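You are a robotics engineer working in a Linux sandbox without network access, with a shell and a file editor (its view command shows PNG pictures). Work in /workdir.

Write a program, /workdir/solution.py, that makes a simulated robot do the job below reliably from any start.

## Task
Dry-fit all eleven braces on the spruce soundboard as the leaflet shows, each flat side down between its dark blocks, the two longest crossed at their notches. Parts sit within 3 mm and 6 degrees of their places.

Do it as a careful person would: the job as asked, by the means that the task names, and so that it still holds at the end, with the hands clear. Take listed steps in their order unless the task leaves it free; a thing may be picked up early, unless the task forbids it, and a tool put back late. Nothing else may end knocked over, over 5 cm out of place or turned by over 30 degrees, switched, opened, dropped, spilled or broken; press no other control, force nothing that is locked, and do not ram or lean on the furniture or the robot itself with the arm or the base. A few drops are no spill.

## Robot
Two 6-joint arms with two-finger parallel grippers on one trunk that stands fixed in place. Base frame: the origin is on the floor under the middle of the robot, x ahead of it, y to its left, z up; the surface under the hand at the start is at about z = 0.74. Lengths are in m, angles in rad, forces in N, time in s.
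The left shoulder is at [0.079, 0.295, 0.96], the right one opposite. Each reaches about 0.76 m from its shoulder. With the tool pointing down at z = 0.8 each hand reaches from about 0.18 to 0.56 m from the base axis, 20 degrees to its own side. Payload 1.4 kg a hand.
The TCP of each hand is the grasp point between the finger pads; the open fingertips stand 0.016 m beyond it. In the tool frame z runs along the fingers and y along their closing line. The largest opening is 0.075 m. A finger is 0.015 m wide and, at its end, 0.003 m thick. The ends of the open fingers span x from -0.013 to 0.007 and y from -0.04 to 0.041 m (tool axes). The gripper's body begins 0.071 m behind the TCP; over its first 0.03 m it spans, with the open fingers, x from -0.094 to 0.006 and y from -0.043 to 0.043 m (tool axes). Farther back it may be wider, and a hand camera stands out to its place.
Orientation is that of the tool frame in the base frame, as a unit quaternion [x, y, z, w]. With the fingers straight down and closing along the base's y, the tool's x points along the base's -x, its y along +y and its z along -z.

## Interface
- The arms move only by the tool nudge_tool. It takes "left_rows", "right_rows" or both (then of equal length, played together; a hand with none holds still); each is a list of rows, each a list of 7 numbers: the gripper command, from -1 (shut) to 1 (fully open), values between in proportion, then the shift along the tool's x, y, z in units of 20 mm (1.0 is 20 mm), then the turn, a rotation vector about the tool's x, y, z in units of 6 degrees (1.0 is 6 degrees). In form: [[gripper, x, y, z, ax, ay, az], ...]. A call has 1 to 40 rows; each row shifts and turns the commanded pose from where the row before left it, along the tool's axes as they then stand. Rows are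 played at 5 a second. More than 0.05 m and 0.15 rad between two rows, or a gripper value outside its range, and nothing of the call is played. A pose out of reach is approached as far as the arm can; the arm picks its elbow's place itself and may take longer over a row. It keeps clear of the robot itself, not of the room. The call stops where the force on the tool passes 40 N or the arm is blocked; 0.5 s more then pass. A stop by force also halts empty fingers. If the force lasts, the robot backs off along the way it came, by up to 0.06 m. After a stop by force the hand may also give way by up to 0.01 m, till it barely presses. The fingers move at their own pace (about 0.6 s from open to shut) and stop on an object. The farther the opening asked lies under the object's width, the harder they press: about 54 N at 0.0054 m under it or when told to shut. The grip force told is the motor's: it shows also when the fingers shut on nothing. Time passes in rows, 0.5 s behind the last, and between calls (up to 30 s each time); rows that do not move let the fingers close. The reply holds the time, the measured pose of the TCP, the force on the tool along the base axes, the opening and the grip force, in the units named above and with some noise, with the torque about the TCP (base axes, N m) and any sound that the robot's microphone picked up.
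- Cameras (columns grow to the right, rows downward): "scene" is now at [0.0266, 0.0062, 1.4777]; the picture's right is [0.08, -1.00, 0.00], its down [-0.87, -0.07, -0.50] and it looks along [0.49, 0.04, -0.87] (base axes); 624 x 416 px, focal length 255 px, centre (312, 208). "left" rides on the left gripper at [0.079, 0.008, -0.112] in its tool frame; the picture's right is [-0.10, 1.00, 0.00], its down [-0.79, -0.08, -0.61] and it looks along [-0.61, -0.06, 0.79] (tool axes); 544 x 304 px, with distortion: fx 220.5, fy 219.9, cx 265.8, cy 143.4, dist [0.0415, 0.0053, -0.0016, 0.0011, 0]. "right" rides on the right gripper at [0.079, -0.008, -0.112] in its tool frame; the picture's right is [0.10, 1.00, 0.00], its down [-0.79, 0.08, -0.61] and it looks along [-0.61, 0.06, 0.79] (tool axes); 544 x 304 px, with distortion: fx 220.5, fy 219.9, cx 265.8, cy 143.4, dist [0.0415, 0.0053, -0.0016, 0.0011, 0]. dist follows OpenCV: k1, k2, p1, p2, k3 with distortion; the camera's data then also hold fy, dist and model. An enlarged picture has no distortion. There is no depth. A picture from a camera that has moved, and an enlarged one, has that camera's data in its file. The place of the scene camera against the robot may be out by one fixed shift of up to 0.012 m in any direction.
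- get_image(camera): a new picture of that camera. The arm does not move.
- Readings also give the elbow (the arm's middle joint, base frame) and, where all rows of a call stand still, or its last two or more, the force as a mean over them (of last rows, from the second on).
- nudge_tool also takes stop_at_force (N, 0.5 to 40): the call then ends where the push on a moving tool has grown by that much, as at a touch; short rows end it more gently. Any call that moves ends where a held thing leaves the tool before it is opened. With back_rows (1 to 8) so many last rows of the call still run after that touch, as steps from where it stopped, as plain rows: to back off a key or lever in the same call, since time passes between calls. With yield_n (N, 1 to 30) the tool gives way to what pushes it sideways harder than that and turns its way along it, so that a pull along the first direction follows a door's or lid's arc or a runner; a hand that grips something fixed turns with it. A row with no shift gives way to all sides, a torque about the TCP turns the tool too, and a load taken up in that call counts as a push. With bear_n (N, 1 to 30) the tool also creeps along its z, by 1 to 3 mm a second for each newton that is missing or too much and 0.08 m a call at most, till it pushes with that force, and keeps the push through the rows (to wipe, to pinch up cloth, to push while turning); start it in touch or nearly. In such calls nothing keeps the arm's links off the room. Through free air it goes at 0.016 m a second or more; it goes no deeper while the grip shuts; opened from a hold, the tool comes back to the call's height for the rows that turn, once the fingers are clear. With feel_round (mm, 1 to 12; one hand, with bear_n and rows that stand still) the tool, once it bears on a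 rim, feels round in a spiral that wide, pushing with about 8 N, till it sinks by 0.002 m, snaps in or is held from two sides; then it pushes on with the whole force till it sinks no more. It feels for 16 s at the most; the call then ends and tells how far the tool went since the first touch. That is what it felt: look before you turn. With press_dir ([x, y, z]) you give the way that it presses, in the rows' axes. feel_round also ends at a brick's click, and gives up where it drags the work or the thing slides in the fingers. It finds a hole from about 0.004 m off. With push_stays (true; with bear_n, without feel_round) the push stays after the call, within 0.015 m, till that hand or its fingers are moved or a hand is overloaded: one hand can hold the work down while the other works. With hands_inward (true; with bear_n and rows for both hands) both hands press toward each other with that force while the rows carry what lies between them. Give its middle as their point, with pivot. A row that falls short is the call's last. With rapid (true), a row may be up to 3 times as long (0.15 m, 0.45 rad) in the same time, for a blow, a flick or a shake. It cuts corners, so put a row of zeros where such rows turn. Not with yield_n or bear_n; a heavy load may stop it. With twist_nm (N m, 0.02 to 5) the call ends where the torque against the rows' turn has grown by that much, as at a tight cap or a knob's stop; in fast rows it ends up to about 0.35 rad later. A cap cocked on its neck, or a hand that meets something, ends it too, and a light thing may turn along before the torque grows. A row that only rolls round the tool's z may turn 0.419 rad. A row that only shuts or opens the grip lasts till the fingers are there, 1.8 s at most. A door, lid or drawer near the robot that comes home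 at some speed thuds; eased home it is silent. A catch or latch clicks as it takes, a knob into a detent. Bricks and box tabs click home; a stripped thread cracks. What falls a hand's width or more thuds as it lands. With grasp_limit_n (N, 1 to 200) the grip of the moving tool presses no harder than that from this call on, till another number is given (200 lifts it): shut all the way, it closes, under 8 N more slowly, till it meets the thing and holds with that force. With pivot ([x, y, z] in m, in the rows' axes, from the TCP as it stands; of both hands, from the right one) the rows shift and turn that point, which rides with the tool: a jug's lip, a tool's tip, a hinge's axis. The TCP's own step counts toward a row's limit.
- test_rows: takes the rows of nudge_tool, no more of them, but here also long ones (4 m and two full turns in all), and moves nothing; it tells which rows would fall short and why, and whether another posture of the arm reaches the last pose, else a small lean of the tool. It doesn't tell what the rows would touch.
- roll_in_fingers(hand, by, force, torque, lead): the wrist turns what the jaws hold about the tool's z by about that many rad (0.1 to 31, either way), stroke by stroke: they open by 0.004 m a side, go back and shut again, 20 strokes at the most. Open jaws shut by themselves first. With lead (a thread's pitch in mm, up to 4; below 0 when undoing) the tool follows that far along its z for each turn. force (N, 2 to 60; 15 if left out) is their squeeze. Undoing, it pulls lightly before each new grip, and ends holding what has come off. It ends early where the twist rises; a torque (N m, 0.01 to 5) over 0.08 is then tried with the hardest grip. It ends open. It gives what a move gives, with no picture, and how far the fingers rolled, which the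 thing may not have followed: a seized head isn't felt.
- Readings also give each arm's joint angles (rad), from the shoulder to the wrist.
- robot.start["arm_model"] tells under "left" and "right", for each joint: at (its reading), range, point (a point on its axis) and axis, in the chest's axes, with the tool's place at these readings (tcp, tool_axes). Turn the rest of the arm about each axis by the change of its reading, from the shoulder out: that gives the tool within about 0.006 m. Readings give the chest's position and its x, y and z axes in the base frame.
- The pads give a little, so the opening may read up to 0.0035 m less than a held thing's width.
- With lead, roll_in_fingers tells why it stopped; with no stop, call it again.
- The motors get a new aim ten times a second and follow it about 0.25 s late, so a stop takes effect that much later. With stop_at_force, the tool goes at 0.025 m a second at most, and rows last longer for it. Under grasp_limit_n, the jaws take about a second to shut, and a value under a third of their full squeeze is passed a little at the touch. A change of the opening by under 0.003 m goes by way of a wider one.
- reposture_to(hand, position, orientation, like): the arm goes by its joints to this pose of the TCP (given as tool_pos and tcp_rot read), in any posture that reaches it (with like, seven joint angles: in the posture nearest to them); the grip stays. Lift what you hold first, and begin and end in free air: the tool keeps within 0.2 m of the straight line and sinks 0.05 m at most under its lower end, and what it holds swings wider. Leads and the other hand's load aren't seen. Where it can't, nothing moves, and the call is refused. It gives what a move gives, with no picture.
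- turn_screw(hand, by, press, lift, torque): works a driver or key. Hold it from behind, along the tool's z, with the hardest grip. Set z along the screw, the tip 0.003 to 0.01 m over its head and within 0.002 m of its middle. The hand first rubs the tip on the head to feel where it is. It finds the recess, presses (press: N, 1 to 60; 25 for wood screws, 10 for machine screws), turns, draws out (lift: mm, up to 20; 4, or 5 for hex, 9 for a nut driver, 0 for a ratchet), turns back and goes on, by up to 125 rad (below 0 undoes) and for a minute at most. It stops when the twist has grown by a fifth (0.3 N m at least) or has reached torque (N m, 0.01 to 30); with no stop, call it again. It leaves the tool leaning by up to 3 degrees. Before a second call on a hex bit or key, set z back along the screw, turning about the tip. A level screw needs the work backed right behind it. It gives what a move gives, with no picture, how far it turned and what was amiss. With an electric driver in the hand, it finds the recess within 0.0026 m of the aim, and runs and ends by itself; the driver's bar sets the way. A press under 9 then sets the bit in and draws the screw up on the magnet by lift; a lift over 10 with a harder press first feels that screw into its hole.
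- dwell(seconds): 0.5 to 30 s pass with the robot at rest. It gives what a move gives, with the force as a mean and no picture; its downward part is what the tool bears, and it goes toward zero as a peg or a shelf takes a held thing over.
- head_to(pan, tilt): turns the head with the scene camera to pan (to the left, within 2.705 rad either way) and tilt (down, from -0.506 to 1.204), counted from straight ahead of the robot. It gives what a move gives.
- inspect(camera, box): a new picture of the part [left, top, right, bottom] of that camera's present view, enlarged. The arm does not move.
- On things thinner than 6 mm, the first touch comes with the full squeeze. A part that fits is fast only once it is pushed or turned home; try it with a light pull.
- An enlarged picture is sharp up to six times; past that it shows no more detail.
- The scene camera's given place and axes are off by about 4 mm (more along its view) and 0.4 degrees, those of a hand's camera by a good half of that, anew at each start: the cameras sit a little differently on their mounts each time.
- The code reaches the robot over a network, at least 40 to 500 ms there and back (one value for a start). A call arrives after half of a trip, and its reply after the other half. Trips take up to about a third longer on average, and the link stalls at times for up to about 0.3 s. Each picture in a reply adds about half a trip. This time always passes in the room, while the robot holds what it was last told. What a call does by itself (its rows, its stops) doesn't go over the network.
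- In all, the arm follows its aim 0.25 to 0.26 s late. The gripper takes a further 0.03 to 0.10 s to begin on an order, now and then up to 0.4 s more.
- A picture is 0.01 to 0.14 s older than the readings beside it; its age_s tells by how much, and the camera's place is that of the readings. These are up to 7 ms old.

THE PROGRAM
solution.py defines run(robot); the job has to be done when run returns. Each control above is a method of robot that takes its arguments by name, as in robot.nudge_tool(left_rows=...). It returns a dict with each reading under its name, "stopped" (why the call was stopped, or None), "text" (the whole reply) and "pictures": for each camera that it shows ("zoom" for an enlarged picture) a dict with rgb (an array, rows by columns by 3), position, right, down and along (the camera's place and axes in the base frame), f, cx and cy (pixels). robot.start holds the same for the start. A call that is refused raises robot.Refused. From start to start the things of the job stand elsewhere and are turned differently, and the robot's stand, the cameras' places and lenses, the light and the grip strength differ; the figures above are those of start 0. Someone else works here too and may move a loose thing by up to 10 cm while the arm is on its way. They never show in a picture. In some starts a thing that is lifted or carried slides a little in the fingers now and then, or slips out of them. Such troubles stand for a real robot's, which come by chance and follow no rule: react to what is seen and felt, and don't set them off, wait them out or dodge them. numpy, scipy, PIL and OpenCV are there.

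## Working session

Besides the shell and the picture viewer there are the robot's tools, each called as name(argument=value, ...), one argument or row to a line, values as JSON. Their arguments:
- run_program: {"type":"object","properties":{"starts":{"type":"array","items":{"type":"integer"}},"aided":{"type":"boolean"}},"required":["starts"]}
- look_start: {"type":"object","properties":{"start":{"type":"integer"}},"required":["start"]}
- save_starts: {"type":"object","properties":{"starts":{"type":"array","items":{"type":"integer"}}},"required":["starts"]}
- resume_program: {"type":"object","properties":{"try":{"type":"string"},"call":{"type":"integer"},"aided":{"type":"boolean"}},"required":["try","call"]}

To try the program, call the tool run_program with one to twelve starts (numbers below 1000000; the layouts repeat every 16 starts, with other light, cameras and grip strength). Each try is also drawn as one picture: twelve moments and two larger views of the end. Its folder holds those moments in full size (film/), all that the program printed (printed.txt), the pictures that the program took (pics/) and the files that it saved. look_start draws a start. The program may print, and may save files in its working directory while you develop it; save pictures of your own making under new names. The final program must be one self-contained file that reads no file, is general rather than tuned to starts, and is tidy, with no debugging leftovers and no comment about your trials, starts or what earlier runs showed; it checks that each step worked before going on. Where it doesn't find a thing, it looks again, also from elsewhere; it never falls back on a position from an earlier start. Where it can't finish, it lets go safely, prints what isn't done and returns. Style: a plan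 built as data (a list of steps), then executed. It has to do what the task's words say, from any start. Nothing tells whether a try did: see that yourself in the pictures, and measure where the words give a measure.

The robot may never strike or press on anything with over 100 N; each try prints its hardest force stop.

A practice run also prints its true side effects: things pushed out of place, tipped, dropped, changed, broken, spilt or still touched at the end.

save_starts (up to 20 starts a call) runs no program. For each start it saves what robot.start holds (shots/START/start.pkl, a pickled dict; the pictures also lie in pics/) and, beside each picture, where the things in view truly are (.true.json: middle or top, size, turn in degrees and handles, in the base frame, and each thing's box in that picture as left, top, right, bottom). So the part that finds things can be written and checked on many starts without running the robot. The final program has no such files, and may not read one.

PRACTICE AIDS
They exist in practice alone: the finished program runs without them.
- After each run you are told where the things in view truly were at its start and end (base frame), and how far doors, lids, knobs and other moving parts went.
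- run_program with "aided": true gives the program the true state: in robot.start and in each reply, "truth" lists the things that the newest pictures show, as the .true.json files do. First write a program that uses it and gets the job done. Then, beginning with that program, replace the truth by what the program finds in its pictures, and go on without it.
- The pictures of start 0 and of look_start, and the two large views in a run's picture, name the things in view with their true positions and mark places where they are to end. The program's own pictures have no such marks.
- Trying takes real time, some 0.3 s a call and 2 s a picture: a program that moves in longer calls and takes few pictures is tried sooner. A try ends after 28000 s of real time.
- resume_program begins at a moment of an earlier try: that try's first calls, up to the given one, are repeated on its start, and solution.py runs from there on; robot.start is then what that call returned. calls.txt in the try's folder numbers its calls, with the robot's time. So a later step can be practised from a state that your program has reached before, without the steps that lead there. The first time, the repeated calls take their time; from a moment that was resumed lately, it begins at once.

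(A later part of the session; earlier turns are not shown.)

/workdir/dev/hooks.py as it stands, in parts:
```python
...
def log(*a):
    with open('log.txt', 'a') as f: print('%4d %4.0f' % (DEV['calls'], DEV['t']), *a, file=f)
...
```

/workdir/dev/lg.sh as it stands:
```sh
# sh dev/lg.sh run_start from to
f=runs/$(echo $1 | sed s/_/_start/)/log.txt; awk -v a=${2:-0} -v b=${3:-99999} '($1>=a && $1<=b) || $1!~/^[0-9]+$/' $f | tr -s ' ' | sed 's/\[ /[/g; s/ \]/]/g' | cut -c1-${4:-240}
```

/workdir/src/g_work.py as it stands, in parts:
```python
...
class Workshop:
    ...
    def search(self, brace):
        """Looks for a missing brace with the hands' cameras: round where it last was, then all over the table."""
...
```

run_program(
  starts=[0,1,2,3,5,6,7,8,10,11,12,15],
  aided=true,
)

```text
start 0: the program ran to its end; ended at 3184 s after 1335 calls; force stops 0; side effects: none; picture: runs/018_start0/film.png
truly, at the start (base frame, m): long cross brace middle [0.404, 0.364, 0.758], turned -5.0 degrees; thick shoulder bar middle [0.46, 0.407, 0.758], turned -5.0 degrees; short finger brace middle [0.294, 0.422, 0.756], turned -5.0 degrees; short tone bar middle [0.357, 0.528, 0.752], turned 84.0 degrees; long finger brace middle [0.403, 0.461, 0.756], turned -5.0 degrees; long finger brace middle [0.301, 0.47, 0.756], turned -5.0 degrees; short cross brace middle [0.387, -0.232, 0.758], turned -163.0 degrees; long tone bar middle [0.425, -0.423, 0.747], turned 152.0 degrees; short finger brace middle [0.295, -0.287, 0.756], turned 0.0 degrees; medium tone bar middle [0.59, -0.282, 0.753], turned 120.0 degrees; flat neck graft middle [0.312, -0.335, 0.754], turned 0.0 degrees; spruce soundboard middle [0.405, 0.05, 0.752], turned -90.0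 degrees; grey brace board middle [0.408, 0.412, 0.747], turned -95.0 degrees; black brace board middle [0.4, -0.287, 0.747], turned -90.0 degrees; bracing leaflet middle [0.697, 0.024, 0.873], turned -91.0 degrees
truly, at the end (base frame, m): long cross brace middle [0.38, 0.033, 0.768], turned -135.0 degrees; thick shoulder bar middle [0.405, 0.198, 0.768], turned 0.0 degrees; short finger brace middle [0.3, -0.006, 0.766], turned -45.0 degrees; short tone bar middle [0.423, -0.136, 0.766], turned 8.0 degrees; long finger brace middle [0.33, 0.035, 0.766], turned -45.0 degrees; long finger brace middle [0.48, 0.034, 0.766], turned -135.0 degrees; short cross brace middle [0.425, 0.039, 0.768], turned -45.0 degrees; long tone bar middle [0.397, -0.063, 0.767], turned -172.0 degrees; short finger brace middle [0.51, -0.006, 0.766], turned 46.0 degrees; medium tone bar middle [0.425, -0.1, 0.767], turned -172.0 degrees; flat neck graft middle [0.406, 0.238, 0.764], turned -180.0 degrees; grey brace board middle [0.408, 0.412, 0.747], turned -95.0 degrees; black brace board middle [0.4, -0.287, 0.747], turned -90.0 degrees; blue patch lead middle [0.538, -0.7, 0.743]
setback: the short finger brace does not sit between its blocks
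setback: the short finger brace gets no nearer to its place
setback: the short cross brace does not go down between its blocks
setback: the short finger brace lies otherwise than it seemed
All eleven braces sit between their blocks.
end 3180.7 real 2897 cpu 186

start 1: the program ran to its end; ended at 1503 s after 675 calls; force stops 0; side effects: none; picture: runs/018_start1/film.png
truly, at the start (base frame, m): long cross brace middle [0.456, 0.33, 0.758], turned 4.0 degrees; thick shoulder bar middle [0.504, 0.382, 0.758], turned 4.0 degrees; short finger brace middle [0.338, 0.369, 0.756], turned 4.0 degrees; short tone bar middle [0.479, 0.482, 0.752], turned 151.0 degrees; long finger brace middle [0.439, 0.425, 0.756], turned 4.0 degrees; long finger brace middle [0.333, 0.437, 0.756], turned 72.0 degrees; short cross brace middle [0.439, -0.219, 0.758], turned 0.0 degrees; long tone bar middle [0.435, -0.429, 0.747], turned -29.0 degrees; short finger brace middle [0.394, -0.274, 0.756], turned 76.0 degrees; medium tone bar middle [0.495, -0.317, 0.757], turned -24.0 degrees; flat neck graft middle [0.317, -0.351, 0.753], turned 84.0 degrees; spruce soundboard middle [0.455, 0.05, 0.752], turned -90.0 degrees; grey brace board middle [0.452, 0.378, 0.747], turned -86.0 degrees; black brace board middle [0.439, -0.267, 0.747], turned -90.0 degrees
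truly, at the end (base frame, m): long cross brace middle [0.429, 0.032, 0.768], turned -135.0 degrees; thick shoulder bar middle [0.455, 0.198, 0.768], turned 0.0 degrees; short finger brace middle [0.351, -0.006, 0.766], turned -45.0 degrees; short tone bar middle [0.474, -0.136, 0.766], turned -172.0 degrees; long finger brace middle [0.38, 0.034, 0.766], turned -45.0 degrees; long finger brace middle [0.53, 0.033, 0.766], turned -135.0 degrees; short cross brace middle [0.474, 0.038, 0.768], turned -45.0 degrees; long tone bar middle [0.448, -0.063, 0.767], turned 8.0 degrees; short finger brace middle [0.559, -0.007, 0.766], turned 45.0 degrees; medium tone bar middle [0.475, -0.1, 0.767], turned 8.0 degrees; flat neck graft middle [0.455, 0.238, 0.764], turned 180.0 degrees; grey brace board middle [0.452, 0.378, 0.747], turned -86.0 degrees; black brace board middle [0.439, -0.266, 0.747], turned -90.0 degrees
setback: the short tone bar lies otherwise than it seemed
All eleven braces sit between their blocks.
end 1501.0 real 1453 cpu 97

start 2: the program ran to its end; ended at 1736 s after 777 calls; force stops 0; side effects: none; picture: runs/018_start2/film.png
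truly, at the start (base frame, m): long cross brace middle [0.454, 0.246, 0.758], turned -5.0 degrees; thick shoulder bar middle [0.396, 0.384, 0.748], turned -7.0 degrees; short finger brace middle [0.344, 0.304, 0.756], turned -5.0 degrees; short tone bar middle [0.58, 0.332, 0.756], turned -8.0 degrees; long finger brace middle [0.453, 0.343, 0.756], turned -5.0 degrees; long finger brace middle [0.352, 0.352, 0.756], turned -5.0 degrees; short cross brace middle [0.499, -0.331, 0.758], turned -1.0 degrees; long tone bar middle [0.386, -0.534, 0.747], turned -132.0 degrees; short finger brace middle [0.393, -0.377, 0.756], turned -1.0 degrees; medium tone bar middle [0.568, -0.504, 0.747], turned 7.0 degrees; flat neck graft middle [0.518, -0.408, 0.754], turned 164.0 degrees; spruce soundboard middle [0.455, -0.05, 0.752], turned -90.0 degrees; grey brace board middle [0.459, 0.294, 0.747], turned -95.0 degrees; black brace board middle [0.498, -0.379, 0.747], turned -91.0 degrees
truly, at the end (base frame, m): long cross brace middle [0.43, -0.068, 0.768], turned -135.0 degrees; thick shoulder bar middle [0.455, 0.098, 0.768], turned 0.0 degrees; short finger brace middle [0.35, -0.106, 0.766], turned -45.0 degrees; short tone bar middle [0.474, -0.236, 0.766], turned -172.0 degrees; long finger brace middle [0.38, -0.067, 0.766], turned 135.0 degrees; long finger brace middle [0.529, -0.067, 0.766], turned -135.0 degrees; short cross brace middle [0.474, -0.062, 0.768], turned -45.0 degrees; long tone bar middle [0.447, -0.163, 0.767], turned -172.0 degrees; short finger brace middle [0.559, -0.106, 0.766], turned 45.0 degrees; medium tone bar middle [0.474, -0.2, 0.767], turned 8.0 degrees; flat neck graft middle [0.455, 0.138, 0.764], turned 0.0 degrees; black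 brace board middle [0.498, -0.379, 0.747], turned -91.0 degrees; grey brace board middle [0.459, 0.294, 0.747], turned -95.0 degrees
setback: the flat neck graft needs a new grip
setback: the long finger brace needs a new grip
All eleven braces sit between their blocks.
end 1732.4 real 1518 cpu 107

start 3: the program ran to its end; ended at 1617 s after 791 calls; force stops 0; side effects: none; picture: runs/018_start3/film.png
truly, at the start (base frame, m): long cross brace middle [0.546, 0.32, 0.758], turned 1.0 degrees; thick shoulder bar middle [0.664, 0.508, 0.748], turned -168.0 degrees; short finger brace middle [0.453, 0.358, 0.756], turned -118.0 degrees; short tone bar middle [0.406, 0.569, 0.746], turned -135.0 degrees; long finger brace middle [0.534, 0.416, 0.756], turned 1.0 degrees; long finger brace middle [0.432, 0.414, 0.756], turned 1.0 degrees; short cross brace middle [0.55, -0.239, 0.758], turned 0.0 degrees; long tone bar middle [0.55, -0.192, 0.747], turned 0.0 degrees; short finger brace middle [0.445, -0.287, 0.756], turned 0.0 degrees; medium tone bar middle [0.601, -0.432, 0.747], turned 42.0 degrees; flat neck graft middle [0.45, -0.428, 0.744], turned 80.0 degrees; grey brace board middle [0.545, 0.368, 0.747], turned -89.0 degrees; black brace board middle [0.55, -0.287, 0.747], turned -90.0 degrees
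truly, at the end (base frame, m): long cross brace middle [0.529, 0.032, 0.768], turned -135.0 degrees; thick shoulder bar middle [0.555, 0.198, 0.768], turned -180.0 degrees; short finger brace middle [0.452, -0.006, 0.766], turned 135.0 degrees; short tone bar middle [0.573, -0.136, 0.766], turned 8.0 degrees; long finger brace middle [0.479, 0.034, 0.766], turned -45.0 degrees; long finger brace middle [0.629, 0.033, 0.766], turned -135.0 degrees; short cross brace middle [0.574, 0.038, 0.768], turned -45.0 degrees; long tone bar middle [0.546, -0.063, 0.767], turned 8.0 degrees; medium tone bar middle [0.574, -0.1, 0.767], turned 8.0 degrees; flat neck graft middle [0.555, 0.238, 0.764], turned -180.0 degrees
setback: the short cross brace does not lie where it was
All eleven braces sit between their blocks.
end 1616.1 real 1573 cpu 122

start 5: the program ran to its end; ended at 5810 s after 2267 calls; force stops 0; side effects: none; picture: runs/018_start5/film.png
truly, at the start (base frame, m): long cross brace middle [0.5, 0.389, 0.758], turned 0.0 degrees; thick shoulder bar middle [0.39, 0.534, 0.748], turned -9.0 degrees; short finger brace middle [0.373, 0.437, 0.756], turned -178.0 degrees; short tone bar middle [0.766, 0.442, 0.746], turned -77.0 degrees; long finger brace middle [0.478, 0.472, 0.756], turned 22.0 degrees; long finger brace middle [0.388, 0.485, 0.756], turned 0.0 degrees; short cross brace middle [0.505, -0.198, 0.758], turned 2.0 degrees; long tone bar middle [0.694, -0.244, 0.755], turned -20.0 degrees; short finger brace middle [0.394, -0.228, 0.756], turned 175.0 degrees; medium tone bar middle [0.434, -0.366, 0.753], turned -66.0 degrees; flat neck graft middle [0.572, -0.334, 0.75], turned 171.0 degrees; grey brace board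 middle [0.5, 0.437, 0.747], turned -90.0 degrees; black brace board middle [0.507, -0.246, 0.747], turned -88.0 degrees
truly, at the end (base frame, m): long cross brace middle [0.48, 0.083, 0.768], turned -135.0 degrees; thick shoulder bar middle [0.506, 0.248, 0.768], turned 0.0 degrees; short finger brace middle [0.373, 0.437, 0.756], turned -178.0 degrees; short tone bar middle [0.829, 0.39, 0.743], turned -75.0 degrees; long finger brace middle [0.478, 0.472, 0.756], turned 22.0 degrees; long finger brace middle [0.388, 0.485, 0.756], turned 0.0 degrees; short cross brace middle [0.524, 0.089, 0.768], turned -45.0 degrees; long tone bar middle [0.497, -0.013, 0.767], turned 8.0 degrees; short finger brace middle [0.394, -0.228, 0.756], turned 175.0 degrees; medium tone bar middle [0.525, -0.05, 0.767], turned 8.0 degrees; flat neck graft middle [0.505, 0.288, 0.764], turned 0.0 degrees; grey brace board middle [0.5, 0.437, 0.747], turned -90.0 degrees
setback: the flat neck graft lies otherwise than it seemed
setback: the flat neck graft lies otherwise than it seemed
setback: the short tone bar lies otherwise than it seemed
setback: the short tone bar gets no nearer to its place
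setback: the short tone bar gets no nearer to its place
setback: the short tone bar gets no nearer to its place
setback: the short tone bar gets no nearer to its place
setback: the short tone bar gets no nearer to its place
setback: the short tone bar gets no nearer to its place
setback: the short tone bar gets no nearer to its place
setback: the short tone bar gets no nearer to its place
setback: the short tone bar gets no nearer to its place
setback: the hands cannot get at the short tone bar
setback: the hands cannot get at the short tone bar
Not fitted: short tone bar, long finger brace, long finger brace, short finger brace, short finger brace
end 5806.4 real 4034 cpu 379

start 6: the program ran to its end; ended at 1469 s after 675 calls; force stops 0; side effects: none; picture: runs/018_start6/film.png
truly, at the start (base frame, m): long cross brace middle [0.452, 0.378, 0.758], turned 0.0 degrees; thick shoulder bar middle [0.487, 0.575, 0.748], turned 3.0 degrees; short finger brace middle [0.338, 0.426, 0.756], turned 0.0 degrees; short tone bar middle [0.55, 0.491, 0.756], turned 112.0 degrees; long finger brace middle [0.434, 0.455, 0.756], turned -175.0 degrees; long finger brace middle [0.341, 0.474, 0.756], turned 0.0 degrees; short cross brace middle [0.473, -0.177, 0.758], turned 4.0 degrees; long tone bar middle [0.538, -0.221, 0.757], turned 4.0 degrees; short finger brace middle [0.371, -0.232, 0.756], turned 4.0 degrees; medium tone bar middle [0.347, -0.327, 0.754], turned -131.0 degrees; flat neck graft middle [0.454, -0.349, 0.75], turned 96.0 degrees; black brace board middle [0.476, -0.225, 0.747], turned -86.0 degrees; spruce soundboard middle [0.455, 0.1, 0.752], turned -90.0 degrees; grey brace board middle [0.453, 0.426, 0.747], turned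 -90.0 degrees
truly, at the end (base frame, m): long cross brace middle [0.429, 0.082, 0.768], turned -135.0 degrees; thick shoulder bar middle [0.454, 0.248, 0.768], turned 0.0 degrees; short finger brace middle [0.35, 0.045, 0.766], turned -44.0 degrees; short tone bar middle [0.474, -0.086, 0.766], turned -172.0 degrees; long finger brace middle [0.529, 0.084, 0.766], turned -135.0 degrees; long finger brace middle [0.38, 0.084, 0.766], turned -45.0 degrees; short cross brace middle [0.474, 0.088, 0.768], turned -45.0 degrees; long tone bar middle [0.448, -0.013, 0.767], turned 8.0 degrees; short finger brace middle [0.558, 0.043, 0.766], turned 45.0 degrees; medium tone bar middle [0.475, -0.05, 0.767], turned -172.0 degrees; flat neck graft middle [0.455, 0.288, 0.764], turned 0.0 degrees; grey brace board middle [0.453, 0.426, 0.747], turned -90.0 degrees
setback: the short cross brace needs a new grip
All eleven braces sit between their blocks.
end 1466.3 real 1332 cpu 93

start 7: the program ran to its end; ended at 3692 s after 1467 calls; force stops 0; side effects: none; picture: runs/018_start7/film.png
truly, at the start (base frame, m): long cross brace middle [0.5, 0.342, 0.758], turned 10.0 degrees; thick shoulder bar middle [0.543, 0.399, 0.758], turned 10.0 degrees; short finger brace middle [0.378, 0.37, 0.756], turned 10.0 degrees; short tone bar middle [0.647, 0.491, 0.746], turned -57.0 degrees; long finger brace middle [0.488, 0.415, 0.753], turned 22.0 degrees; long finger brace middle [0.373, 0.418, 0.756], turned 10.0 degrees; short cross brace middle [0.483, -0.225, 0.758], turned -3.0 degrees; long tone bar middle [0.542, -0.276, 0.757], turned -3.0 degrees; short finger brace middle [0.375, -0.268, 0.756], turned -3.0 degrees; medium tone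 bar middle [0.391, -0.419, 0.747], turned 137.0 degrees; flat neck graft middle [0.556, -0.444, 0.744], turned 63.0 degrees; grey brace board middle [0.492, 0.39, 0.747], turned -80.0 degrees; black brace board middle [0.48, -0.273, 0.747], turned -93.0 degrees
truly, at the end (base frame, m): long cross brace middle [0.479, 0.032, 0.768], turned -135.0 degrees; thick shoulder bar middle [0.504, 0.198, 0.768], turned 0.0 degrees; short finger brace middle [0.378, 0.37, 0.756], turned 10.0 degrees; short tone bar middle [0.525, -0.136, 0.766], turned -172.0 degrees; long finger brace middle [0.341, -0.25, 0.753], turned -180.0 degrees; long finger brace middle [0.581, 0.034, 0.766], turned -135.0 degrees; short cross brace middle [0.524, 0.038, 0.768], turned -45.0 degrees; long tone bar middle [0.496, -0.063, 0.767], turned 8.0 degrees; short finger brace middle [0.375, -0.268, 0.756], turned -3.0 degrees; medium tone bar middle [0.526, -0.1, 0.767], turned -172.0 degrees; flat neck graft middle [0.505, 0.238, 0.764], turned -180.0 degrees; grey brace board middle [0.492, 0.389, 0.747], turned -80.0 degrees
setback: the flat neck graft does not lie where it was
setback: the flat neck graft does not lie where it was
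setback: stopped in row 3 (right hand): the held thing left the tool; the commanded pose is now the measured one
setback: something holds up the right hand
setback: the fingers did not get hold of the long finger brace
setback: the fingers did not get hold of the long finger brace
setback: the fingers did not get hold of the long finger brace
setback: something holds up the left hand
setback: something holds up the right hand
setback: something holds up the right hand
setback: the fingers did not get hold of the long finger brace
setback: something holds up the left hand
setback: something holds up the left hand
setback: something holds up the left hand
setback: the fingers did not get hold of the long finger brace
Not fitted: long finger brace, short finger brace, short finger brace
end 3691.8 real 3200 cpu 302

start 8: the program ran to its end; ended at 1523 s after 672 calls; force stops 0; side effects: none; picture: runs/018_start8/film.png
truly, at the start (base frame, m): long cross brace middle [0.5, 0.289, 0.758], turned 0.0 degrees; thick shoulder bar middle [0.491, 0.449, 0.748], turned 161.0 degrees; short finger brace middle [0.4, 0.322, 0.756], turned -34.0 degrees; short tone bar middle [0.609, 0.337, 0.756], turned -148.0 degrees; long finger brace middle [0.49, 0.385, 0.756], turned 0.0 degrees; long finger brace middle [0.409, 0.369, 0.756], turned 178.0 degrees; short cross brace middle [0.506, -0.288, 0.758], turned -2.0 degrees; long tone bar middle [0.412, -0.25, 0.743], turned 178.0 degrees; short finger brace middle [0.351, -0.339, 0.756], turned 160.0 degrees; medium tone bar middle [0.613, -0.374, 0.757], turned -157.0 degrees; flat neck graft middle [0.405, -0.439, 0.751], turned 80.0 degrees; spruce soundboard middle [0.505, 0.0, 0.752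], turned -90.0 degrees; black brace board middle [0.505, -0.336, 0.747], turned -92.0 degrees; grey brace board middle [0.5, 0.337, 0.747], turned -90.0 degrees
truly, at the end (base frame, m): long cross brace middle [0.479, -0.018, 0.768], turned -135.0 degrees; thick shoulder bar middle [0.506, 0.148, 0.768], turned 180.0 degrees; short finger brace middle [0.4, 0.321, 0.756], turned -34.0 degrees; short tone bar middle [0.609, 0.337, 0.756], turned -148.0 degrees; long finger brace middle [0.49, 0.385, 0.756], turned 0.0 degrees; long finger brace middle [0.409, 0.369, 0.756], turned 178.0 degrees; short cross brace middle [0.524, -0.011, 0.768], turned -45.0 degrees; long tone bar middle [0.406, -0.286, 0.743], turned -177.0 degrees; short finger brace middle [0.352, -0.369, 0.756], turned 163.0 degrees; medium tone bar middle [0.617, -0.387, 0.757], turned -152.0 degrees; flat neck graft middle [0.505, 0.188, 0.764], turned -180.0 degrees; black brace board middle [0.506, -0.361, 0.747], turned -86.0 degrees; grey brace board middle [0.5, 0.337, 0.747], turned -90.0 degrees
setback: the short cross brace needs a new grip
setback: stopped in row 15 (right hand): the held thing left the tool; the commanded pose is now the measured one
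setback: the fingers did not get hold of the long tone bar
setback: the fingers did not get hold of the long tone bar
setback: the fingers did not get hold of the long tone bar
setback: the fingers did not get hold of the long tone bar
setback: the fingers did not get hold of the long tone bar
setback: the fingers did not get hold of the long tone bar
setback: the fingers did not get hold of the long tone bar
setback: the fingers did not get hold of the long tone bar
setback: the fingers did not get hold of the long tone bar
setback: the fingers did not get hold of the long tone bar
setback: the fingers did not get hold of the long tone bar
setback: the fingers did not get hold of the long tone bar
Not fitted: long tone bar, medium tone bar, short tone bar, long finger brace, long finger brace, short finger brace, short finger brace
end 1523.1 real 1311 cpu 173

start 10: the program ran to its end; ended at 1640 s after 807 calls; force stops 0; side effects: none; picture: runs/018_start10/film.png
truly, at the start (base frame, m): long cross brace middle [0.454, 0.356, 0.758], turned 11.0 degrees; thick shoulder bar middle [0.496, 0.413, 0.758], turned 11.0 degrees; short finger brace middle [0.332, 0.382, 0.756], turned 11.0 degrees; short tone bar middle [0.538, 0.542, 0.752], turned -58.0 degrees; long finger brace middle [0.426, 0.448, 0.756], turned 11.0 degrees; long finger brace middle [0.326, 0.429, 0.756], turned 11.0 degrees; short cross brace middle [0.45, -0.239, 0.758], turned 0.0 degrees; long tone bar middle [0.466, -0.195, 0.747], turned -180.0 degrees; short finger brace middle [0.319, -0.296, 0.756], turned 154.0 degrees; medium tone bar middle [0.35, -0.411, 0.747], turned -42.0 degrees; flat neck graft middle [0.53, -0.408, 0.744], turned -164.0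 degrees; spruce soundboard middle [0.455, 0.05, 0.752], turned -90.0 degrees; black brace board middle [0.45, -0.287, 0.747], turned -90.0 degrees; grey brace board middle [0.445, 0.403, 0.747], turned -79.0 degrees
truly, at the end (base frame, m): long cross brace middle [0.43, 0.032, 0.768], turned -135.0 degrees; thick shoulder bar middle [0.455, 0.198, 0.768], turned 0.0 degrees; short finger brace middle [0.558, -0.007, 0.766], turned -135.0 degrees; short tone bar middle [0.473, -0.136, 0.766], turned 8.0 degrees; long finger brace middle [0.53, 0.034, 0.766], turned -135.0 degrees; long finger brace middle [0.381, 0.033, 0.766], turned -45.0 degrees; short cross brace middle [0.474, 0.038, 0.768], turned -45.0 degrees; long tone bar middle [0.448, -0.063, 0.767], turned -172.0 degrees; short finger brace middle [0.351, -0.007, 0.766], turned -45.0 degrees; medium tone bar middle [0.475, -0.1, 0.767], turned 8.0 degrees; flat neck graft middle [0.456, 0.238, 0.764], turned 0.0 degrees; grey brace board middle [0.445, 0.403, 0.747], turned -79.0 degrees; black brace board middle [0.45, -0.287, 0.747], turned -90.0 degrees
setback: the short cross brace needs a new grip
setback: the short cross brace needs a new grip
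setback: the short cross brace needs a new grip
All eleven braces sit between their blocks.
end 1639.3 real 1494 cpu 114

start 11: the program ran to its end; ended at 827 s after 381 calls; force stops 0; side effects: br cross b on the floor; picture: runs/018_start11/film.png
truly, at the start (base frame, m): long cross brace middle [0.495, 0.175, 0.758], turned -1.0 degrees; thick shoulder bar middle [0.478, 0.378, 0.748], turned -168.0 degrees; short finger brace middle [0.381, 0.225, 0.756], turned -1.0 degrees; short tone bar middle [0.432, 0.319, 0.746], turned -10.0 degrees; long finger brace middle [0.487, 0.271, 0.756], turned -1.0 degrees; long finger brace middle [0.385, 0.273, 0.756], turned -1.0 degrees; short cross brace middle [0.485, -0.38, 0.758], turned -169.0 degrees; long tone bar middle [0.685, -0.441, 0.747], turned -89.0 degrees; short finger brace middle [0.372, -0.437, 0.756], turned -6.0 degrees; medium tone bar middle [0.547, -0.546, 0.753], turned 48.0 degrees; flat neck graft middle [0.429, -0.635, 0.744], turned -73.0 degrees; grey brace board middle [0.496, 0.223, 0.747], turned -91.0 degrees; black brace board middle [0.5, -0.437, 0.747], turned -90.0 degrees
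truly, at the end (base frame, m): long cross brace middle [0.476, -0.118, 0.766], turned -134.0 degrees; thick shoulder bar middle [0.478, 0.378, 0.748], turned -168.0 degrees; short finger brace middle [0.381, 0.225, 0.756], turned -1.0 degrees; short tone bar middle [0.432, 0.319, 0.746], turned -10.0 degrees; long finger brace middle [0.487, 0.271, 0.756], turned -1.0 degrees; long finger brace middle [0.385, 0.273, 0.756], turned -1.0 degrees; long tone bar middle [0.685, -0.441, 0.747], turned -89.0 degrees; short finger brace middle [0.372, -0.437, 0.756], turned -6.0 degrees; medium tone bar middle [0.547, -0.546, 0.753], turned 48.0 degrees; flat neck graft middle [0.429, -0.635, 0.744], turned -73.0 degrees; black brace board middle [0.5, -0.437, 0.747], turned -90.0 degrees
setback: the short cross brace does not go down between its blocks
setback: there is no free spot for the short cross brace
setback: there is no free spot for the short cross brace
setback: there is no free spot for the short cross brace
setback: there is no free spot for the short cross brace
setback: there is no free spot for the short cross brace
setback: there is no free spot for the short cross brace
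setback: there is no free spot for the short cross brace
setback: there is no free spot for the short cross brace
setback: there is no free spot for the short cross brace
setback: there is no free spot for the short cross brace
setback: there is no free spot for the short cross brace
Not fitted: long cross brace, short cross brace, flat neck graft, thick shoulder bar, long tone bar, medium tone bar, short tone bar, long finger brace, long finger brace, short finger brace, short finger brace
end 827.2 real 976 cpu 139

start 12: the program ran to its end; ended at 1735 s after 777 calls; force stops 0; side effects: none; picture: runs/018_start12/film.png
truly, at the start (base frame, m): long cross brace middle [0.486, 0.238, 0.758], turned 0.0 degrees; thick shoulder bar middle [0.378, 0.201, 0.746], turned 0.0 degrees; short finger brace middle [0.371, 0.285, 0.756], turned 0.0 degrees; short tone bar middle [0.39, 0.395, 0.746], turned -18.0 degrees; long finger brace middle [0.476, 0.334, 0.756], turned 0.0 degrees; long finger brace middle [0.374, 0.333, 0.756], turned 0.0 degrees; short cross brace middle [0.531, -0.358, 0.758], turned -5.0 degrees; long tone bar middle [0.588, -0.412, 0.757], turned -5.0 degrees; short finger brace middle [0.422, -0.396, 0.756], turned -5.0 degrees; medium tone bar middle [0.367, -0.487, 0.743], turned 135.0 degrees; flat neck graft middle [0.399, -0.305, 0.744], turned -179.0 degrees; spruce soundboard middle [0.505, -0.05, 0.752], turned -90.0 degrees; grey brace board middle [0.486, 0.286, 0.747], turned -90.0 degrees; black brace board middle [0.526, -0.406, 0.747], turned -95.0 degrees
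truly, at the end (base frame, m): long cross brace middle [0.479, -0.068, 0.768], turned -135.0 degrees; thick shoulder bar middle [0.505, 0.098, 0.768], turned -180.0 degrees; short finger brace middle [0.401, -0.106, 0.766], turned -45.0 degrees; short tone bar middle [0.523, -0.236, 0.766], turned -172.0 degrees; long finger brace middle [0.429, -0.066, 0.766], turned -45.0 degrees; long finger brace middle [0.579, -0.066, 0.766], turned -135.0 degrees; short cross brace middle [0.524, -0.062, 0.768], turned -45.0 degrees; long tone bar middle [0.497, -0.163, 0.767], turned 8.0 degrees; short finger brace middle [0.609, -0.107, 0.766], turned 45.0 degrees; medium tone bar middle [0.525, -0.2, 0.767], turned -172.0 degrees; flat neck graft middle [0.505, 0.138, 0.764], turned 0.0 degrees; black brace board middle [0.526, -0.406, 0.747], turned -95.0 degrees
All eleven braces sit between their blocks.
end 1731.7 real 1644 cpu 117

start 15: the program ran to its end; ended at 1697 s after 748 calls; force stops 0; side effects: none; picture: runs/018_start15/film.png
truly, at the start (base frame, m): long cross brace middle [0.401, 0.284, 0.758], turned -6.0 degrees; thick shoulder bar middle [0.458, 0.326, 0.758], turned -6.0 degrees; short finger brace middle [0.292, 0.344, 0.756], turned -6.0 degrees; short tone bar middle [0.49, 0.423, 0.753], turned 102.0 degrees; long finger brace middle [0.401, 0.38, 0.756], turned -6.0 degrees; long finger brace middle [0.315, 0.4, 0.756], turned -155.0 degrees; short cross brace middle [0.396, -0.281, 0.758], turned 4.0 degrees; long tone bar middle [0.546, -0.339, 0.757], turned -174.0 degrees; short finger brace middle [0.373, -0.334, 0.756], turned 111.0 degrees; medium tone bar middle [0.486, -0.428, 0.754], turned -118.0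 degrees; flat neck graft middle [0.343, -0.453, 0.744], turned -3.0 degrees; spruce soundboard middle [0.405, 0.0, 0.752], turned -90.0 degrees; black brace board middle [0.399, -0.329, 0.747], turned -86.0 degrees; grey brace board middle [0.406, 0.331, 0.747], turned -96.0 degrees
truly, at the end (base frame, m): long cross brace middle [0.38, -0.018, 0.768], turned -135.0 degrees; thick shoulder bar middle [0.405, 0.148, 0.768], turned 0.0 degrees; short finger brace middle [0.301, -0.056, 0.766], turned -45.0 degrees; short tone bar middle [0.424, -0.186, 0.766], turned 8.0 degrees; long finger brace middle [0.48, -0.016, 0.766], turned -135.0 degrees; long finger brace middle [0.331, -0.017, 0.766], turned -45.0 degrees; short cross brace middle [0.424, -0.012, 0.768], turned -45.0 degrees; long tone bar middle [0.397, -0.113, 0.767], turned -172.0 degrees; short finger brace middle [0.508, -0.056, 0.766], turned -135.0 degrees; medium tone bar middle [0.426, -0.15, 0.767], turned 8.0 degrees; flat neck graft middle [0.404, 0.188, 0.764], turned 180.0 degrees; grey brace board middle [0.407, 0.33, 0.747], turned -96.0 degrees; black brace board middle [0.4, -0.329, 0.747], turned -86.0 degrees; blue patch lead middle [0.538, -0.75, 0.743]
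setback: the medium tone bar lies otherwise than it seemed
setback: the long finger brace needs a new grip
setback: the long finger brace does not sit between its blocks
setback: the long finger brace lies otherwise than it seemed
setback: the long finger brace lies otherwise than it seemed
All eleven braces sit between their blocks.
end 1693.4 real 1500 cpu 127
```

```bash
cd /workdir; du -sh runs/018*/pics | head -3; rm -rf runs/018*/pics; rm -rf runs/00[2-9]* runs/01[0-4]*/looks.pkl; sh dev/lg.sh 018_11 100 400 200 | grep -v home | head -120
```

```text
206M	runs/018_start0/pics
87M	runs/018_start1/pics
118M	runs/018_start10/pics
 101 230 inhand 96%618,99%416,95%645 53/78 228/243 182/276 0.69 slid [0.3 -0.9 -0.1 0.1 0.7] ends [4.5 -7.8 -2.1 5.2 8.8] TRUE d[4 8 0] t5(5)
 109 255 close: off [0.5 0.3 0.9] gap 7.0 of 8.0 F 34.9
 112 267 == INSERT
 116 272 inhand 97%488,99%365,92%742 64/82 227/246 302/309 0.81 slid [-0.8 0.1 -0.3 -0.6 -2.] ends [-3. -1.5 0.3 68.5 61.7] TRUE d[4 8 0] t1(1)
 120 277 inhand 96%502,98%409,94%441 63/82 205/228 264/311 0.71 slid [-0.2 0. -0.2 0. -0.1] ends [-1.9 1. -0.4 23.9 21.5] TRUE d[4 7 1] t0(0)
 121 283 creep [0 0 0] ends [0.7 -0.7 0.2 2.8 3.7]
 122 287 creep [0 0 2] ends [-1. 0.7 0.7 1.3 -0.6]
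 123 289 creep [0 0 0] ends [-1.2 0.1 -0.1 1.3 -0.6]
 126 289 inhand 93%554,98%334,95%467 79/82 215/219 244/282 0.75 slid [0.2 -0.1 0.2 -0.3 0.5] ends [-0.6 0.5 0.1 0.3 -0.1] TRUE d[4 8 0] t0(0)
 135 303 examine 95%591,94%525,91%430 276/306 222/244 261/315 0.71 SEAT [-1. 0.3 0.2 0.2 0.2] roll -0 drift [0.2 0.4 0.4] TRUE d[3 8 0] t0(0)
 145 312 survey X.......... board [0. -0. 0.]
 145 312 == PICK short cross brace R+42/0 q0 roll0 c0.6 [488.5 -373.2 750.4]
 151 333 examine 96%283,97%57,97%336 271/275 293/296 162/169 0.86 moved [0.4 0.6 -0.1 1.3 -0.3] roll -0 drift [-1.5 0. -0.1] TRUE d[4 7 1] t0(1)
 155 347 close: off [-0.3 -0.3 0.4] gap 7.0 of 8.0 F 43.6
 157 352 == INSERT
 162 364 inhand 98%437,95%123,86%641 56/57 44/49 220/227 0.75 slid [-0.1 0. 0.2 -0.4 0.6] ends [-2. 0.4 -2. 66.4 69.7] TRUE d[3 8 1] t1(1)
 166 370 inhand 98%361,95%309,84%584 54/57 46/46 195/223 0.71 slid [0. -0.1 0. -0.3 0.1] ends [1.2 4.4 5.5 22.5 23.3] TRUE d[4 8 1] t1(0)
 167 376 creep [0 4 4] ends [0.3 1.1 0.5 8.3 8.8]
 168 380 creep [0 4 8] ends [0.5 0.4 1.3 8.1 8.5]
 169 383 creep [0 0 7] ends [0.1 1. 0.8 7.5 8.7]
 170 388 creep [0 -5 7] ends [-0.1 1.4 -0.6 7. 8.8]
 171 394 creep [5 0 7] ends [0.8 0.9 -0.3 9.8 7.1]
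 172 401 creep [-5 0 7] ends [-0.2 -1.6 1. 7.9 8.4]
 173 406 creep [0 5 7] ends [-0.5 0.4 1.9 9. 7.8]
 175 416 creep [0 -9 7] ends [-0.8 0.3 -2.9 7.2 8.5]
 176 424 creep [9 0 7] ends [4.1 -0.5 -1.8 7.9 6.8]
 178 436 creep [-9 0 6] ends [1.2 -2.5 0.9 4. 8.1]
 179 445 creep [0 9 5] ends [3.6 -0.9 2.6 5.4 7.]
 180 449 creep [0 0 0] ends [2.9 0.6 0.2 4.7 7.4]
 183 449 inhand 97%288,89%302,84%500 49/55 42/42 195/203 0.73 slid [-0.1 0. 0.1 0.2 -0.3] ends [0.1 2.1 0.6 5.5 7.1] TRUE d[3 8 0] t0(0)
 183 449 NOTDOWN
 188 455 inhand 97%429,85%106,88%628 57/57 44/49 224/227 0.74 slid [-0. -0.2 -0.2 0.8 -0.1] ends [-0.8 4.8 3.7 64. 64.5] TRUE d[4 8 1] t1(1)
 192 460 inhand 96%365,90%306,87%588 56/57 44/44 200/223 0.71 slid [-0. -0. 0.1 -0.2 0.] ends [0.6 3.8 4.6 23.2 24.4] TRUE d[1 8 8] t1(0)
 193 466 creep [0 4 4] ends [0. 0.8 1. 9.6 8.5]
 194 470 creep [0 4 8] ends [-0.3 0.7 1.4 8.8 8.3]
 195 474 creep [0 0 8] ends [-0.8 2.1 0.4 8.3 9.2]
 196 478 creep [0 -5 8] ends [0.8 1. 0.1 7.8 8.7]
 197 484 creep [5 0 7] ends [0.9 1.4 -0.1 9.3 7.9]
 198 491 creep [-5 0 7] ends [0.4 -0.1 1.2 7.6 8.7]
 199 497 creep [0 5 7] ends [0.2 0.1 1.7 8.3 7.9]
 201 507 creep [0 -9 7] ends [1.3 1. -1.5 6.8 8.9]
 202 515 creep [9 0 7] ends [1.2 2.3 -1.3 10.2 6.3]
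 204 527 creep [-9 0 7] ends [-0. -1.7 1. 6.3 9.7]
 205 536 creep [0 9 7] ends [0.9 -0.1 1.8 8.4 8.5]
 206 540 creep [0 0 0] ends [0.8 0.4 0.3 7. 8.7]
 209 540 inhand 97%295,91%295,84%531 51/55 44/44 195/210 0.68 slid [0. 0. 0.1 1.4 -0.7] ends [0.6 1.1 0.8 8.6 7.9] TRUE d[4 8 1] t0(0)
 209 540 NOTDOWN
 214 545 inhand 98%441,86%106,88%632 57/57 43/50 224/227 0.74 slid [-0. -0. -0.1 0.1 -0.1] ends [1.2 3.4 3.5 65.3 65.1] TRUE d[4 8 1] t2(1)
 218 551 inhand 97%358,93%303,86%584 57/57 47/48 194/219 0.71 slid [0. -0. 0. -0. 0.1] ends [0.5 5.7 5. 22.2 23.2] TRUE d[1 5 7] t0(0)
 219 557 creep [0 4 4] ends [0.9 2.5 2.2 10.9 10.8]
 220 562 creep [0 4 10] ends [1.6 1.6 3.5 10.2 10.3]
 221 566 creep [0 0 9] ends [0. 4.3 2.8 9.8 10.5]
 222 570 creep [0 -5 9] ends [1.7 2.7 1.3 9. 10.8]
 223 576 creep [5 0 9] ends [1.5 3.4 0.9 11.1 9.6]
 224 583 creep [-5 0 9] ends [1.4 -0.4 2.5 6.6 8.3]
 225 589 creep [0 5 7] ends [1.1 1.3 3. 6.7 7.7]
 227 598 creep [0 -9 6] ends [1.3 3.3 -0.3 5.4 8.4]
 228 607 creep [9 0 6] ends [2. 3. -0.2 8.2 6.3]
 230 618 creep [-9 0 6] ends [0.9 -1.9 1.7 4.8 8.5]
 231 627 creep [0 9 6] ends [1.1 0.4 3. 6.8 7.5]
 232 631 creep [0 0 0] ends [1. 1. 0.3 5.2 8.1]
 235 631 inhand 97%291,91%295,84%546 51/55 42/44 192/209 0.71 slid [-0. -0. 0.2 0.2 -0.3] ends [-0.5 2.4 1. 5.4 7.3] TRUE d[3 8 0] t1(0)
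 235 631 NOTDOWN
 237 637 SETBACK the short cross brace does not go down between its blocks
 252 658 survey ........... board [0.1 -0. -0.] MISSING ['long cross brace']
 264 669 survey ........... board [-0. 0. -0.] MISSING ['long cross brace']
 276 681 survey ........... board [0. -0. 0.] MISSING ['long cross brace']
 288 693 survey ........... board [-0. 0. 0.] MISSING ['long cross brace']
 300 706 survey ........... board [0. -0. -0.] MISSING ['long cross brace']
 312 718 survey ........... board [-0. -0. 0.] MISSING ['long cross brace']
 324 731 survey ........... board [-0. 0. 0.] MISSING ['long cross brace']
 336 744 survey ........... board [0. 0. 0.] MISSING ['long cross brace']
 348 756 survey ........... board [-0. 0. -0.] MISSING ['long cross brace']
 360 770 survey ........... board [0. -0. -0.] MISSING ['long cross brace']
 372 783 survey ........... board [0. -0. 0.] MISSING ['long cross brace']
 375 812 creep [47 257 0] ends [294.7 360.4 154.3 -3.8 4.8]
 377 814 TEXT nudge_tool heard: thud, thud
```

```bash
cd /workdir && cat > dev/ins.py <<'E'
import sys,re,glob
# summary of insertions
for d in sys.argv[1:]:
    out=[];name=None;n=None
    for l in open(d+'/log.txt'):
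        if '== PICK' in l:
            m=re.search(r'PICK (.*?) ([LR][+-]\d+/-?\d+) q(\d) roll(\d+)',l); name=''.join(w[0] for w in m.group(1).split()[:2]); g=m.group(2)+('q'+m.group(3) if m.group(3)!='0' else '')+('r'+m.group(4) if m.group(4)!='0' else '');out.append(' '+name+':'+g); n=None
        if '== HANDOVER' in l: out.append('>'+l.split()[4]); n=None
        if '== PUT' in l: out.append('_put'); n=None
        if '== NUDGE' in l: out.append(' nudge'); n=None
        if '== SEARCH' in l: out.append(' search'); n=None
        if '== INSERT' in l: n=0
        if 'creep' in l and n is not None: n+=1
        if 'NOTDOWN' in l: out.append('[X]'); n=0
        if 'examine' in l and n: out.append('[%d]'%(n-2)); n=None
        if 'SETBACK' in l: out.append('!'); n=None
    print(d.split('/')[-1], ''.join(out))
E
python3 dev/ins.py runs/018_start{0,1,2,3,6,7,8,10,11,12,15}
```

```text
018_start0  lc:L+0/-0[1] sc:R+9/14[5] fn:R-3/0_put fn:L+3/-0[1] ts:L+0/0[1] lt:R+0/0[1] mt:R+0/27[1] st:L+0/37[1] lf:L+0/0[1] lf:L+0/0[1] sf:R+7/14[1] sf:L+0/0[1]! sc:L+9/-0_put sc:L+9/-0[3] sc:L+0/-0_put sc:L+9/14[4] sc:L+0/-0_put sc:L+9/-0[4] sc:L+0/-0_put sc:L+9/14[8] sc:L-9/-0_put sc:L+9/-0[3] sc:L-9/14_put sc:L+9/14[X][X][X]!_put sf:R-4/0! lc:R+72/14q3>L+0/0[1] sc:R+9/14[7]
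018_start1  lc:L+0/-0[1] sc:L+68/48[9] fn:R-3/0_put fn:L+3/-0[1] ts:L+0/0[1] lt:R+0/0[1] mt:R+0/0[1] st:L-9/27q3! st:L-6/48[1] lf:L+0/-27[X][9] lf:L+0/0[1] sf:R+0/27[1] sf:L+0/0[1]
018_start2  lc:L-0/14[1] sc:R+9/-0[7] fn:R-7/37![X]_put fn:L+0/-0[1] ts:L-72/14_put ts:L+0/0[1] lt:R+0/0[1] mt:R+0/27[1] st:L+0/14_put st:R+0/-0[1] lf:L+0/0_put lf:R+3/14[1] lf:L+0/14![X]_put lf:R+3/-0[1] sf:R+0/27[1] sf:L+0/14[1]
018_start3  lc:L+54/44>R-9/48[1] sc:R-119/27! sc:R-51/14>L+127/48_put sc:L+9/27[8] fn:R-3/14_put fn:L+3/14[1] ts:L-0/44[1] lt:R-5/14[1] mt:R+0/27[1] st:L+0/0_put st:R-0/14[1] lf:L+0/0_put lf:R+0/44[1] lf:L+0/14[1] sf:R-4/44[1] sf:L+7/14[2]
018_start6  lc:L+0/-0[1] sc:L+42/48!_put sc:L+9/-0[8] fn:R-3/0_put fn:L+3/-0[1] ts:L+0/14[1] lt:R+0/0[1] mt:R+0/0[1] st:L-3/27[1] lf:L+0/14[1] lf:L+0/0[1] sf:R+0/27[1] sf:L+0/0[1]
018_start7  lc:L+0/-0[1] sc:L+85/48_put sc:L+9/14[4] fn:R+0/27! fn:R-10/37r8! fn:R-7/37r8! fn:R+0/37r8_put fn:L-3/-0[1] ts:L+0/14[1] lt:R+0/14[9] mt:R+0/14[1] st:L-16/37r16_put st:R-0/14[9] lf:L+0/0_put lf:R+3/37[4] lf:L+0/0q1>R-9/14!_put lf:R+3/27q1>L-3/14!_put lf:R-3/-0q1>L+6/14!_put lf:L+3/14q1>R-6/14!_put lf:R+3/27q1>L-3/14!_put lf:L+3/27q3>R-3/14!_put lf:L-3/27q3>R+3/14!_put lf:R+6/14q3>L-3/14!_put lf:R+3/14q3>L-6/14!_put lf:R+6/0q3>L-3/14!_put lf:L-6/-14q3! lf:R+9/0q3>L+0/14!
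018_start8  lc:L+0/-0[1] sc:R-9/48![X]_put! sc:R-9/48[2] fn:R-3/0_put fn:L+3/-0[1] ts:L-6/0[1] lt:R+24/0q3r24! lt:R+24/0q3r24! lt:R+19/0q3r24! lt:R+38/-14q3r16! lt:R+24/14q3r16! lt:R-14/37q3r16! lt:R+24/14q3r24! lt:R+28/0q3r24! lt:R+43/-14q3r16! lt:R+33/0q3r16! lt:R+24/14q3r16! lt:R+19/0q3r16!
018_start10  lc:L+0/-0[1] sc:R+9/14![X]_put sc:R+9/27![X]_put sc:R+9/27![X]_put sc:R+0/27[1] fn:R-3/0_put fn:L+3/-0[1] ts:L+0/0[1] lt:R+0/0[1] mt:R+0/0[1] st:L+0/48r8[1] lf:L-0/-14[1] lf:L+0/0[1] sf:L+0/0_put sf:R+0/27[1] sf:R+0/14[X][1]
018_start11  lc:L+54/48>R-9/44[1] sc:R+42/0[X][X][X]!
018_start12  lc:L+54/44>R-9/48[1] sc:R+9/14[3] fn:R+20/0_put fn:L+3/-0[1] ts:L-61/14q1>R-0/37[1] lt:R-10/14[1] mt:R+20/0q1>L-20/-0_put mt:R+0/14[1] st:L+0/0_put st:R+3/-0[1] lf:L+0/0_put lf:R+0/27[1] lf:L+0/14[1] sf:R+0/27[X][1] sf:L+0/14[1]
018_start15  lc:L+0/-0[1] sc:R+9/-0[6] fn:R-3/0_put fn:L+3/-0[1] ts:L+0/0[1] lt:R+5/14[1] mt:R-20/-0q1! mt:R+12/-14[1] st:L+0/0_put st:R+0/-0[1] lf:L-0/-14[1] lf:L+0/14![X]_put lf:R+0/-14[1]! lf:R-3/-0! lf:R+3/14q2! sf:R+4/14[1] sf:L+0/0[1]
```

```bash
cd /workdir && for s in 1 2 3 6 15; do echo "--- $s"; sh dev/lg.sh 018_$s 0 9999 200 | awk '/PICK short cross/{p=1} /PICK flat/{p=0} p' | grep -v -e home -e close -e survey | awk '/INSERT/{buf=""} {buf=buf "\n" $0} END{print buf}' | sed -E 's/^[0-9]+ [0-9]+ //; s/(inhand|examine) .* (slid|SEAT)/\1 \2/; s/TRUE.*//' ; done
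```

```text
--- 1

 147 345 == INSERT
 152 356 inhand slid [-0.9 0. 0. 0.6 -0.7] ends [0.8 -0.3 1.6 75.8 80.4] 
 156 363 inhand slid [0.1 -0.1 -0.1 -0.5 0.] ends [2.5 5. 4.6 20.5 23.6] 
 157 369 creep [0 4 4] ends [-1.7 5.8 4.4 9.6 7.1]
 158 373 creep [0 4 7] ends [-1. 4.3 4.2 8.5 6.9]
 159 377 creep [0 0 7] ends [-1.2 5.9 2.7 8.1 6.9]
 160 381 creep [0 -5 6] ends [-0.9 5.1 0.3 8.4 7.]
 161 387 creep [5 0 7] ends [1.1 2.6 0.9 10.1 5.9]
 162 394 creep [-5 0 7] ends [-1.6 1.3 0.9 6.5 7.9]
 163 400 creep [0 5 6] ends [-1.1 0.5 2.3 8.1 6.3]
 165 410 creep [0 -9 6] ends [0.4 1.7 -1.3 1.5 4.3]
 167 419 creep [9 0 2] ends [1.6 -0.4 -2.1 11.7 3.8]
 169 431 creep [-9 0 6] ends [-0.7 -1.5 0.1 -5.1 2.]
 170 436 creep [0 0 0] ends [0.2 -0.7 0.2 -0.3 0.4]
 173 436 inhand slid [0. 0.3 -0.2 0.4 0.1] ends [-0.1 -0.9 -0. 0.6 0.1] 
 182 453 examine SEAT [0.8 1. 0.2 0.6 -0.1] roll 2 drift [-0.3 -0.1 0.2] 
--- 2

 145 349 == INSERT
 149 353 inhand slid [2.1 -0.8 0.6 0.2 -0.1] ends [-0.4 -0.4 3. 75.8 72.9] 
 153 360 inhand slid [-0. 0.1 0.1 -0.3 0.5] ends [0.3 5.4 4.4 24. 24.8] 
 154 366 creep [0 4 4] ends [0.9 2.9 3.3 7.8 8.9]
 155 370 creep [0 3 7] ends [0.3 3.8 3.7 7.9 7.6]
 156 374 creep [0 0 7] ends [-0.3 2.7 3. 7.9 7.5]
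 157 379 creep [0 -5 7] ends [-0.6 1.3 1.2 7.4 7.8]
 158 385 creep [5 0 7] ends [-0.6 2.3 0.7 9.2 6.7]
 159 392 creep [-5 0 7] ends [-0.8 0.3 1.7 6.5 7.9]
 160 398 creep [0 5 6] ends [1.3 1.6 0.5 7.5 7.8]
 162 408 creep [0 -9 7] ends [-1.4 -0.1 -0.4 0.2 0.5]
 163 413 creep [0 0 0] ends [1. -0.7 -0.3 1.1 -1.2]
 166 413 inhand slid [0.3 -0.1 0.1 -1.2 1.3] ends [-0.2 -0.2 -0.6 0.4 0.5] 
 175 430 examine SEAT [-0.3 0.6 -0.4 2.1 0.6] roll 0 drift [0.3 0.5 -0.5] 
--- 3

 225 507 == INSERT
 230 517 inhand slid [0.9 -0.3 -0.1 -1.1 -0.] ends [5.1 -7.6 -2.1 74.9 76.] 
 234 522 inhand slid [-0.1 0.1 0.1 -0.1 0.2] ends [-0.3 3.4 4.3 22.9 24.9] 
 235 528 creep [0 4 4] ends [-1.7 3.2 3.6 17.7 14.4]
 236 535 creep [0 3 15] ends [0.1 6.4 4.7 7.7 8.9]
 237 542 creep [0 0 7] ends [0.6 4.1 2.7 7.2 8.3]
 238 546 creep [0 -5 7] ends [-0.1 3.5 1.5 6.9 8.1]
 239 552 creep [5 0 7] ends [0.7 1.3 0.6 11.1 5.5]
 240 559 creep [-5 0 7] ends [-0.3 1. 1.7 4.8 9.7]
 241 564 creep [0 5 7] ends [-0.5 -0.3 0.5 9.3 7.1]
 243 574 creep [0 -9 7] ends [0.3 -0.7 -2.4 0.8 2.9]
 245 584 creep [9 0 1] ends [0.9 -0.2 -1.1 5. -4.]
 246 588 creep [0 0 0] ends [0.5 -1.5 -1.2 1.3 -0.6]
 249 588 inhand slid [-0.1 0.4 -0.3 0.1 0.6] ends [0.3 0.3 -0.8 0.6 0.] 
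 258 602 examine SEAT [0.4 0.5 -0.6 0.7 -0.1] roll -0 drift [-0. 0.1 -1.] 
--- 6

 189 436 == INSERT
 193 442 inhand slid [0.4 -0.4 1.1 -0.2 0.] ends [-4.9 3.3 0.3 78.4 73.1] 
 197 448 inhand slid [0.1 -0.5 0.1 -0.6 0.1] ends [2.4 5.3 4.5 20.6 24.1] 
 198 454 creep [0 4 4] ends [-0.9 1.1 1.6 9.8 7.]
 199 458 creep [0 4 7] ends [-0.5 2.7 2.9 8.4 7.2]
 200 462 creep [0 0 7] ends [-0.4 2.5 2.2 7.8 7.5]
 201 467 creep [0 -5 7] ends [-0.6 2.2 1.1 7.5 7.8]
 202 472 creep [5 0 7] ends [0.2 0.7 1.4 11. 5.3]
 203 480 creep [-5 0 7] ends [-1.5 1. 1.8 5.9 8.8]
 204 485 creep [0 5 7] ends [-1.1 1.3 2.5 8.6 7.2]
 206 495 creep [0 -9 7] ends [0. -0.4 -0.9 1. 2.4]
 208 505 creep [9 0 1] ends [1.4 -0. -0. 5. -4.4]
 209 509 creep [0 0 0] ends [-0.9 -1.8 -0.9 1.5 -1.]
 212 509 inhand slid [-0.1 0.1 -0.6 -0.5 0.5] ends [-0.8 0. -0.6 0.7 -0.4] 
 221 524 examine SEAT [-0.6 0.3 0.2 0.5 -0.3] roll 3 drift [0.5 -0.6 0.3] 
--- 15

 147 355 == INSERT
 151 361 inhand slid [-0.3 -0.1 -0.3 0.6 -0.2] ends [-3.8 0.2 -0.6 75.6 72.6] 
 155 368 inhand slid [0.1 0.1 0.2 0.2 0.1] ends [0.1 3. 3.2 25.2 25.3] 
 156 375 creep [0 4 4] ends [-0.2 2.3 3. 8.6 7.9]
 157 378 creep [0 4 7] ends [-0.1 3.5 3.3 7.7 7.2]
 158 383 creep [0 0 6] ends [-1.1 2.7 3.1 7.7 7.4]
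 159 388 creep [0 -5 7] ends [-0.8 1. 1.9 7.3 7.4]
 160 393 creep [5 0 6] ends [-0.6 3. 0.1 8.5 6.8]
 161 401 creep [-5 0 6] ends [-2.8 0.3 2.2 4.4 3.3]
 162 407 creep [0 5 3] ends [-2.8 2.6 1.5 1.1 -1.]
 163 411 creep [0 0 0] ends [-2.2 1.3 0.8 0.8 -0.7]
 166 411 inhand slid [0.2 -0.2 0.1 -0.3 0.5] ends [0.2 0.2 0.5 0.1 0.7] 
 175 427 examine SEAT [0. 0.9 0.5 1.9 0.5] roll -0 drift [0.1 0.4 -0.4] 
```

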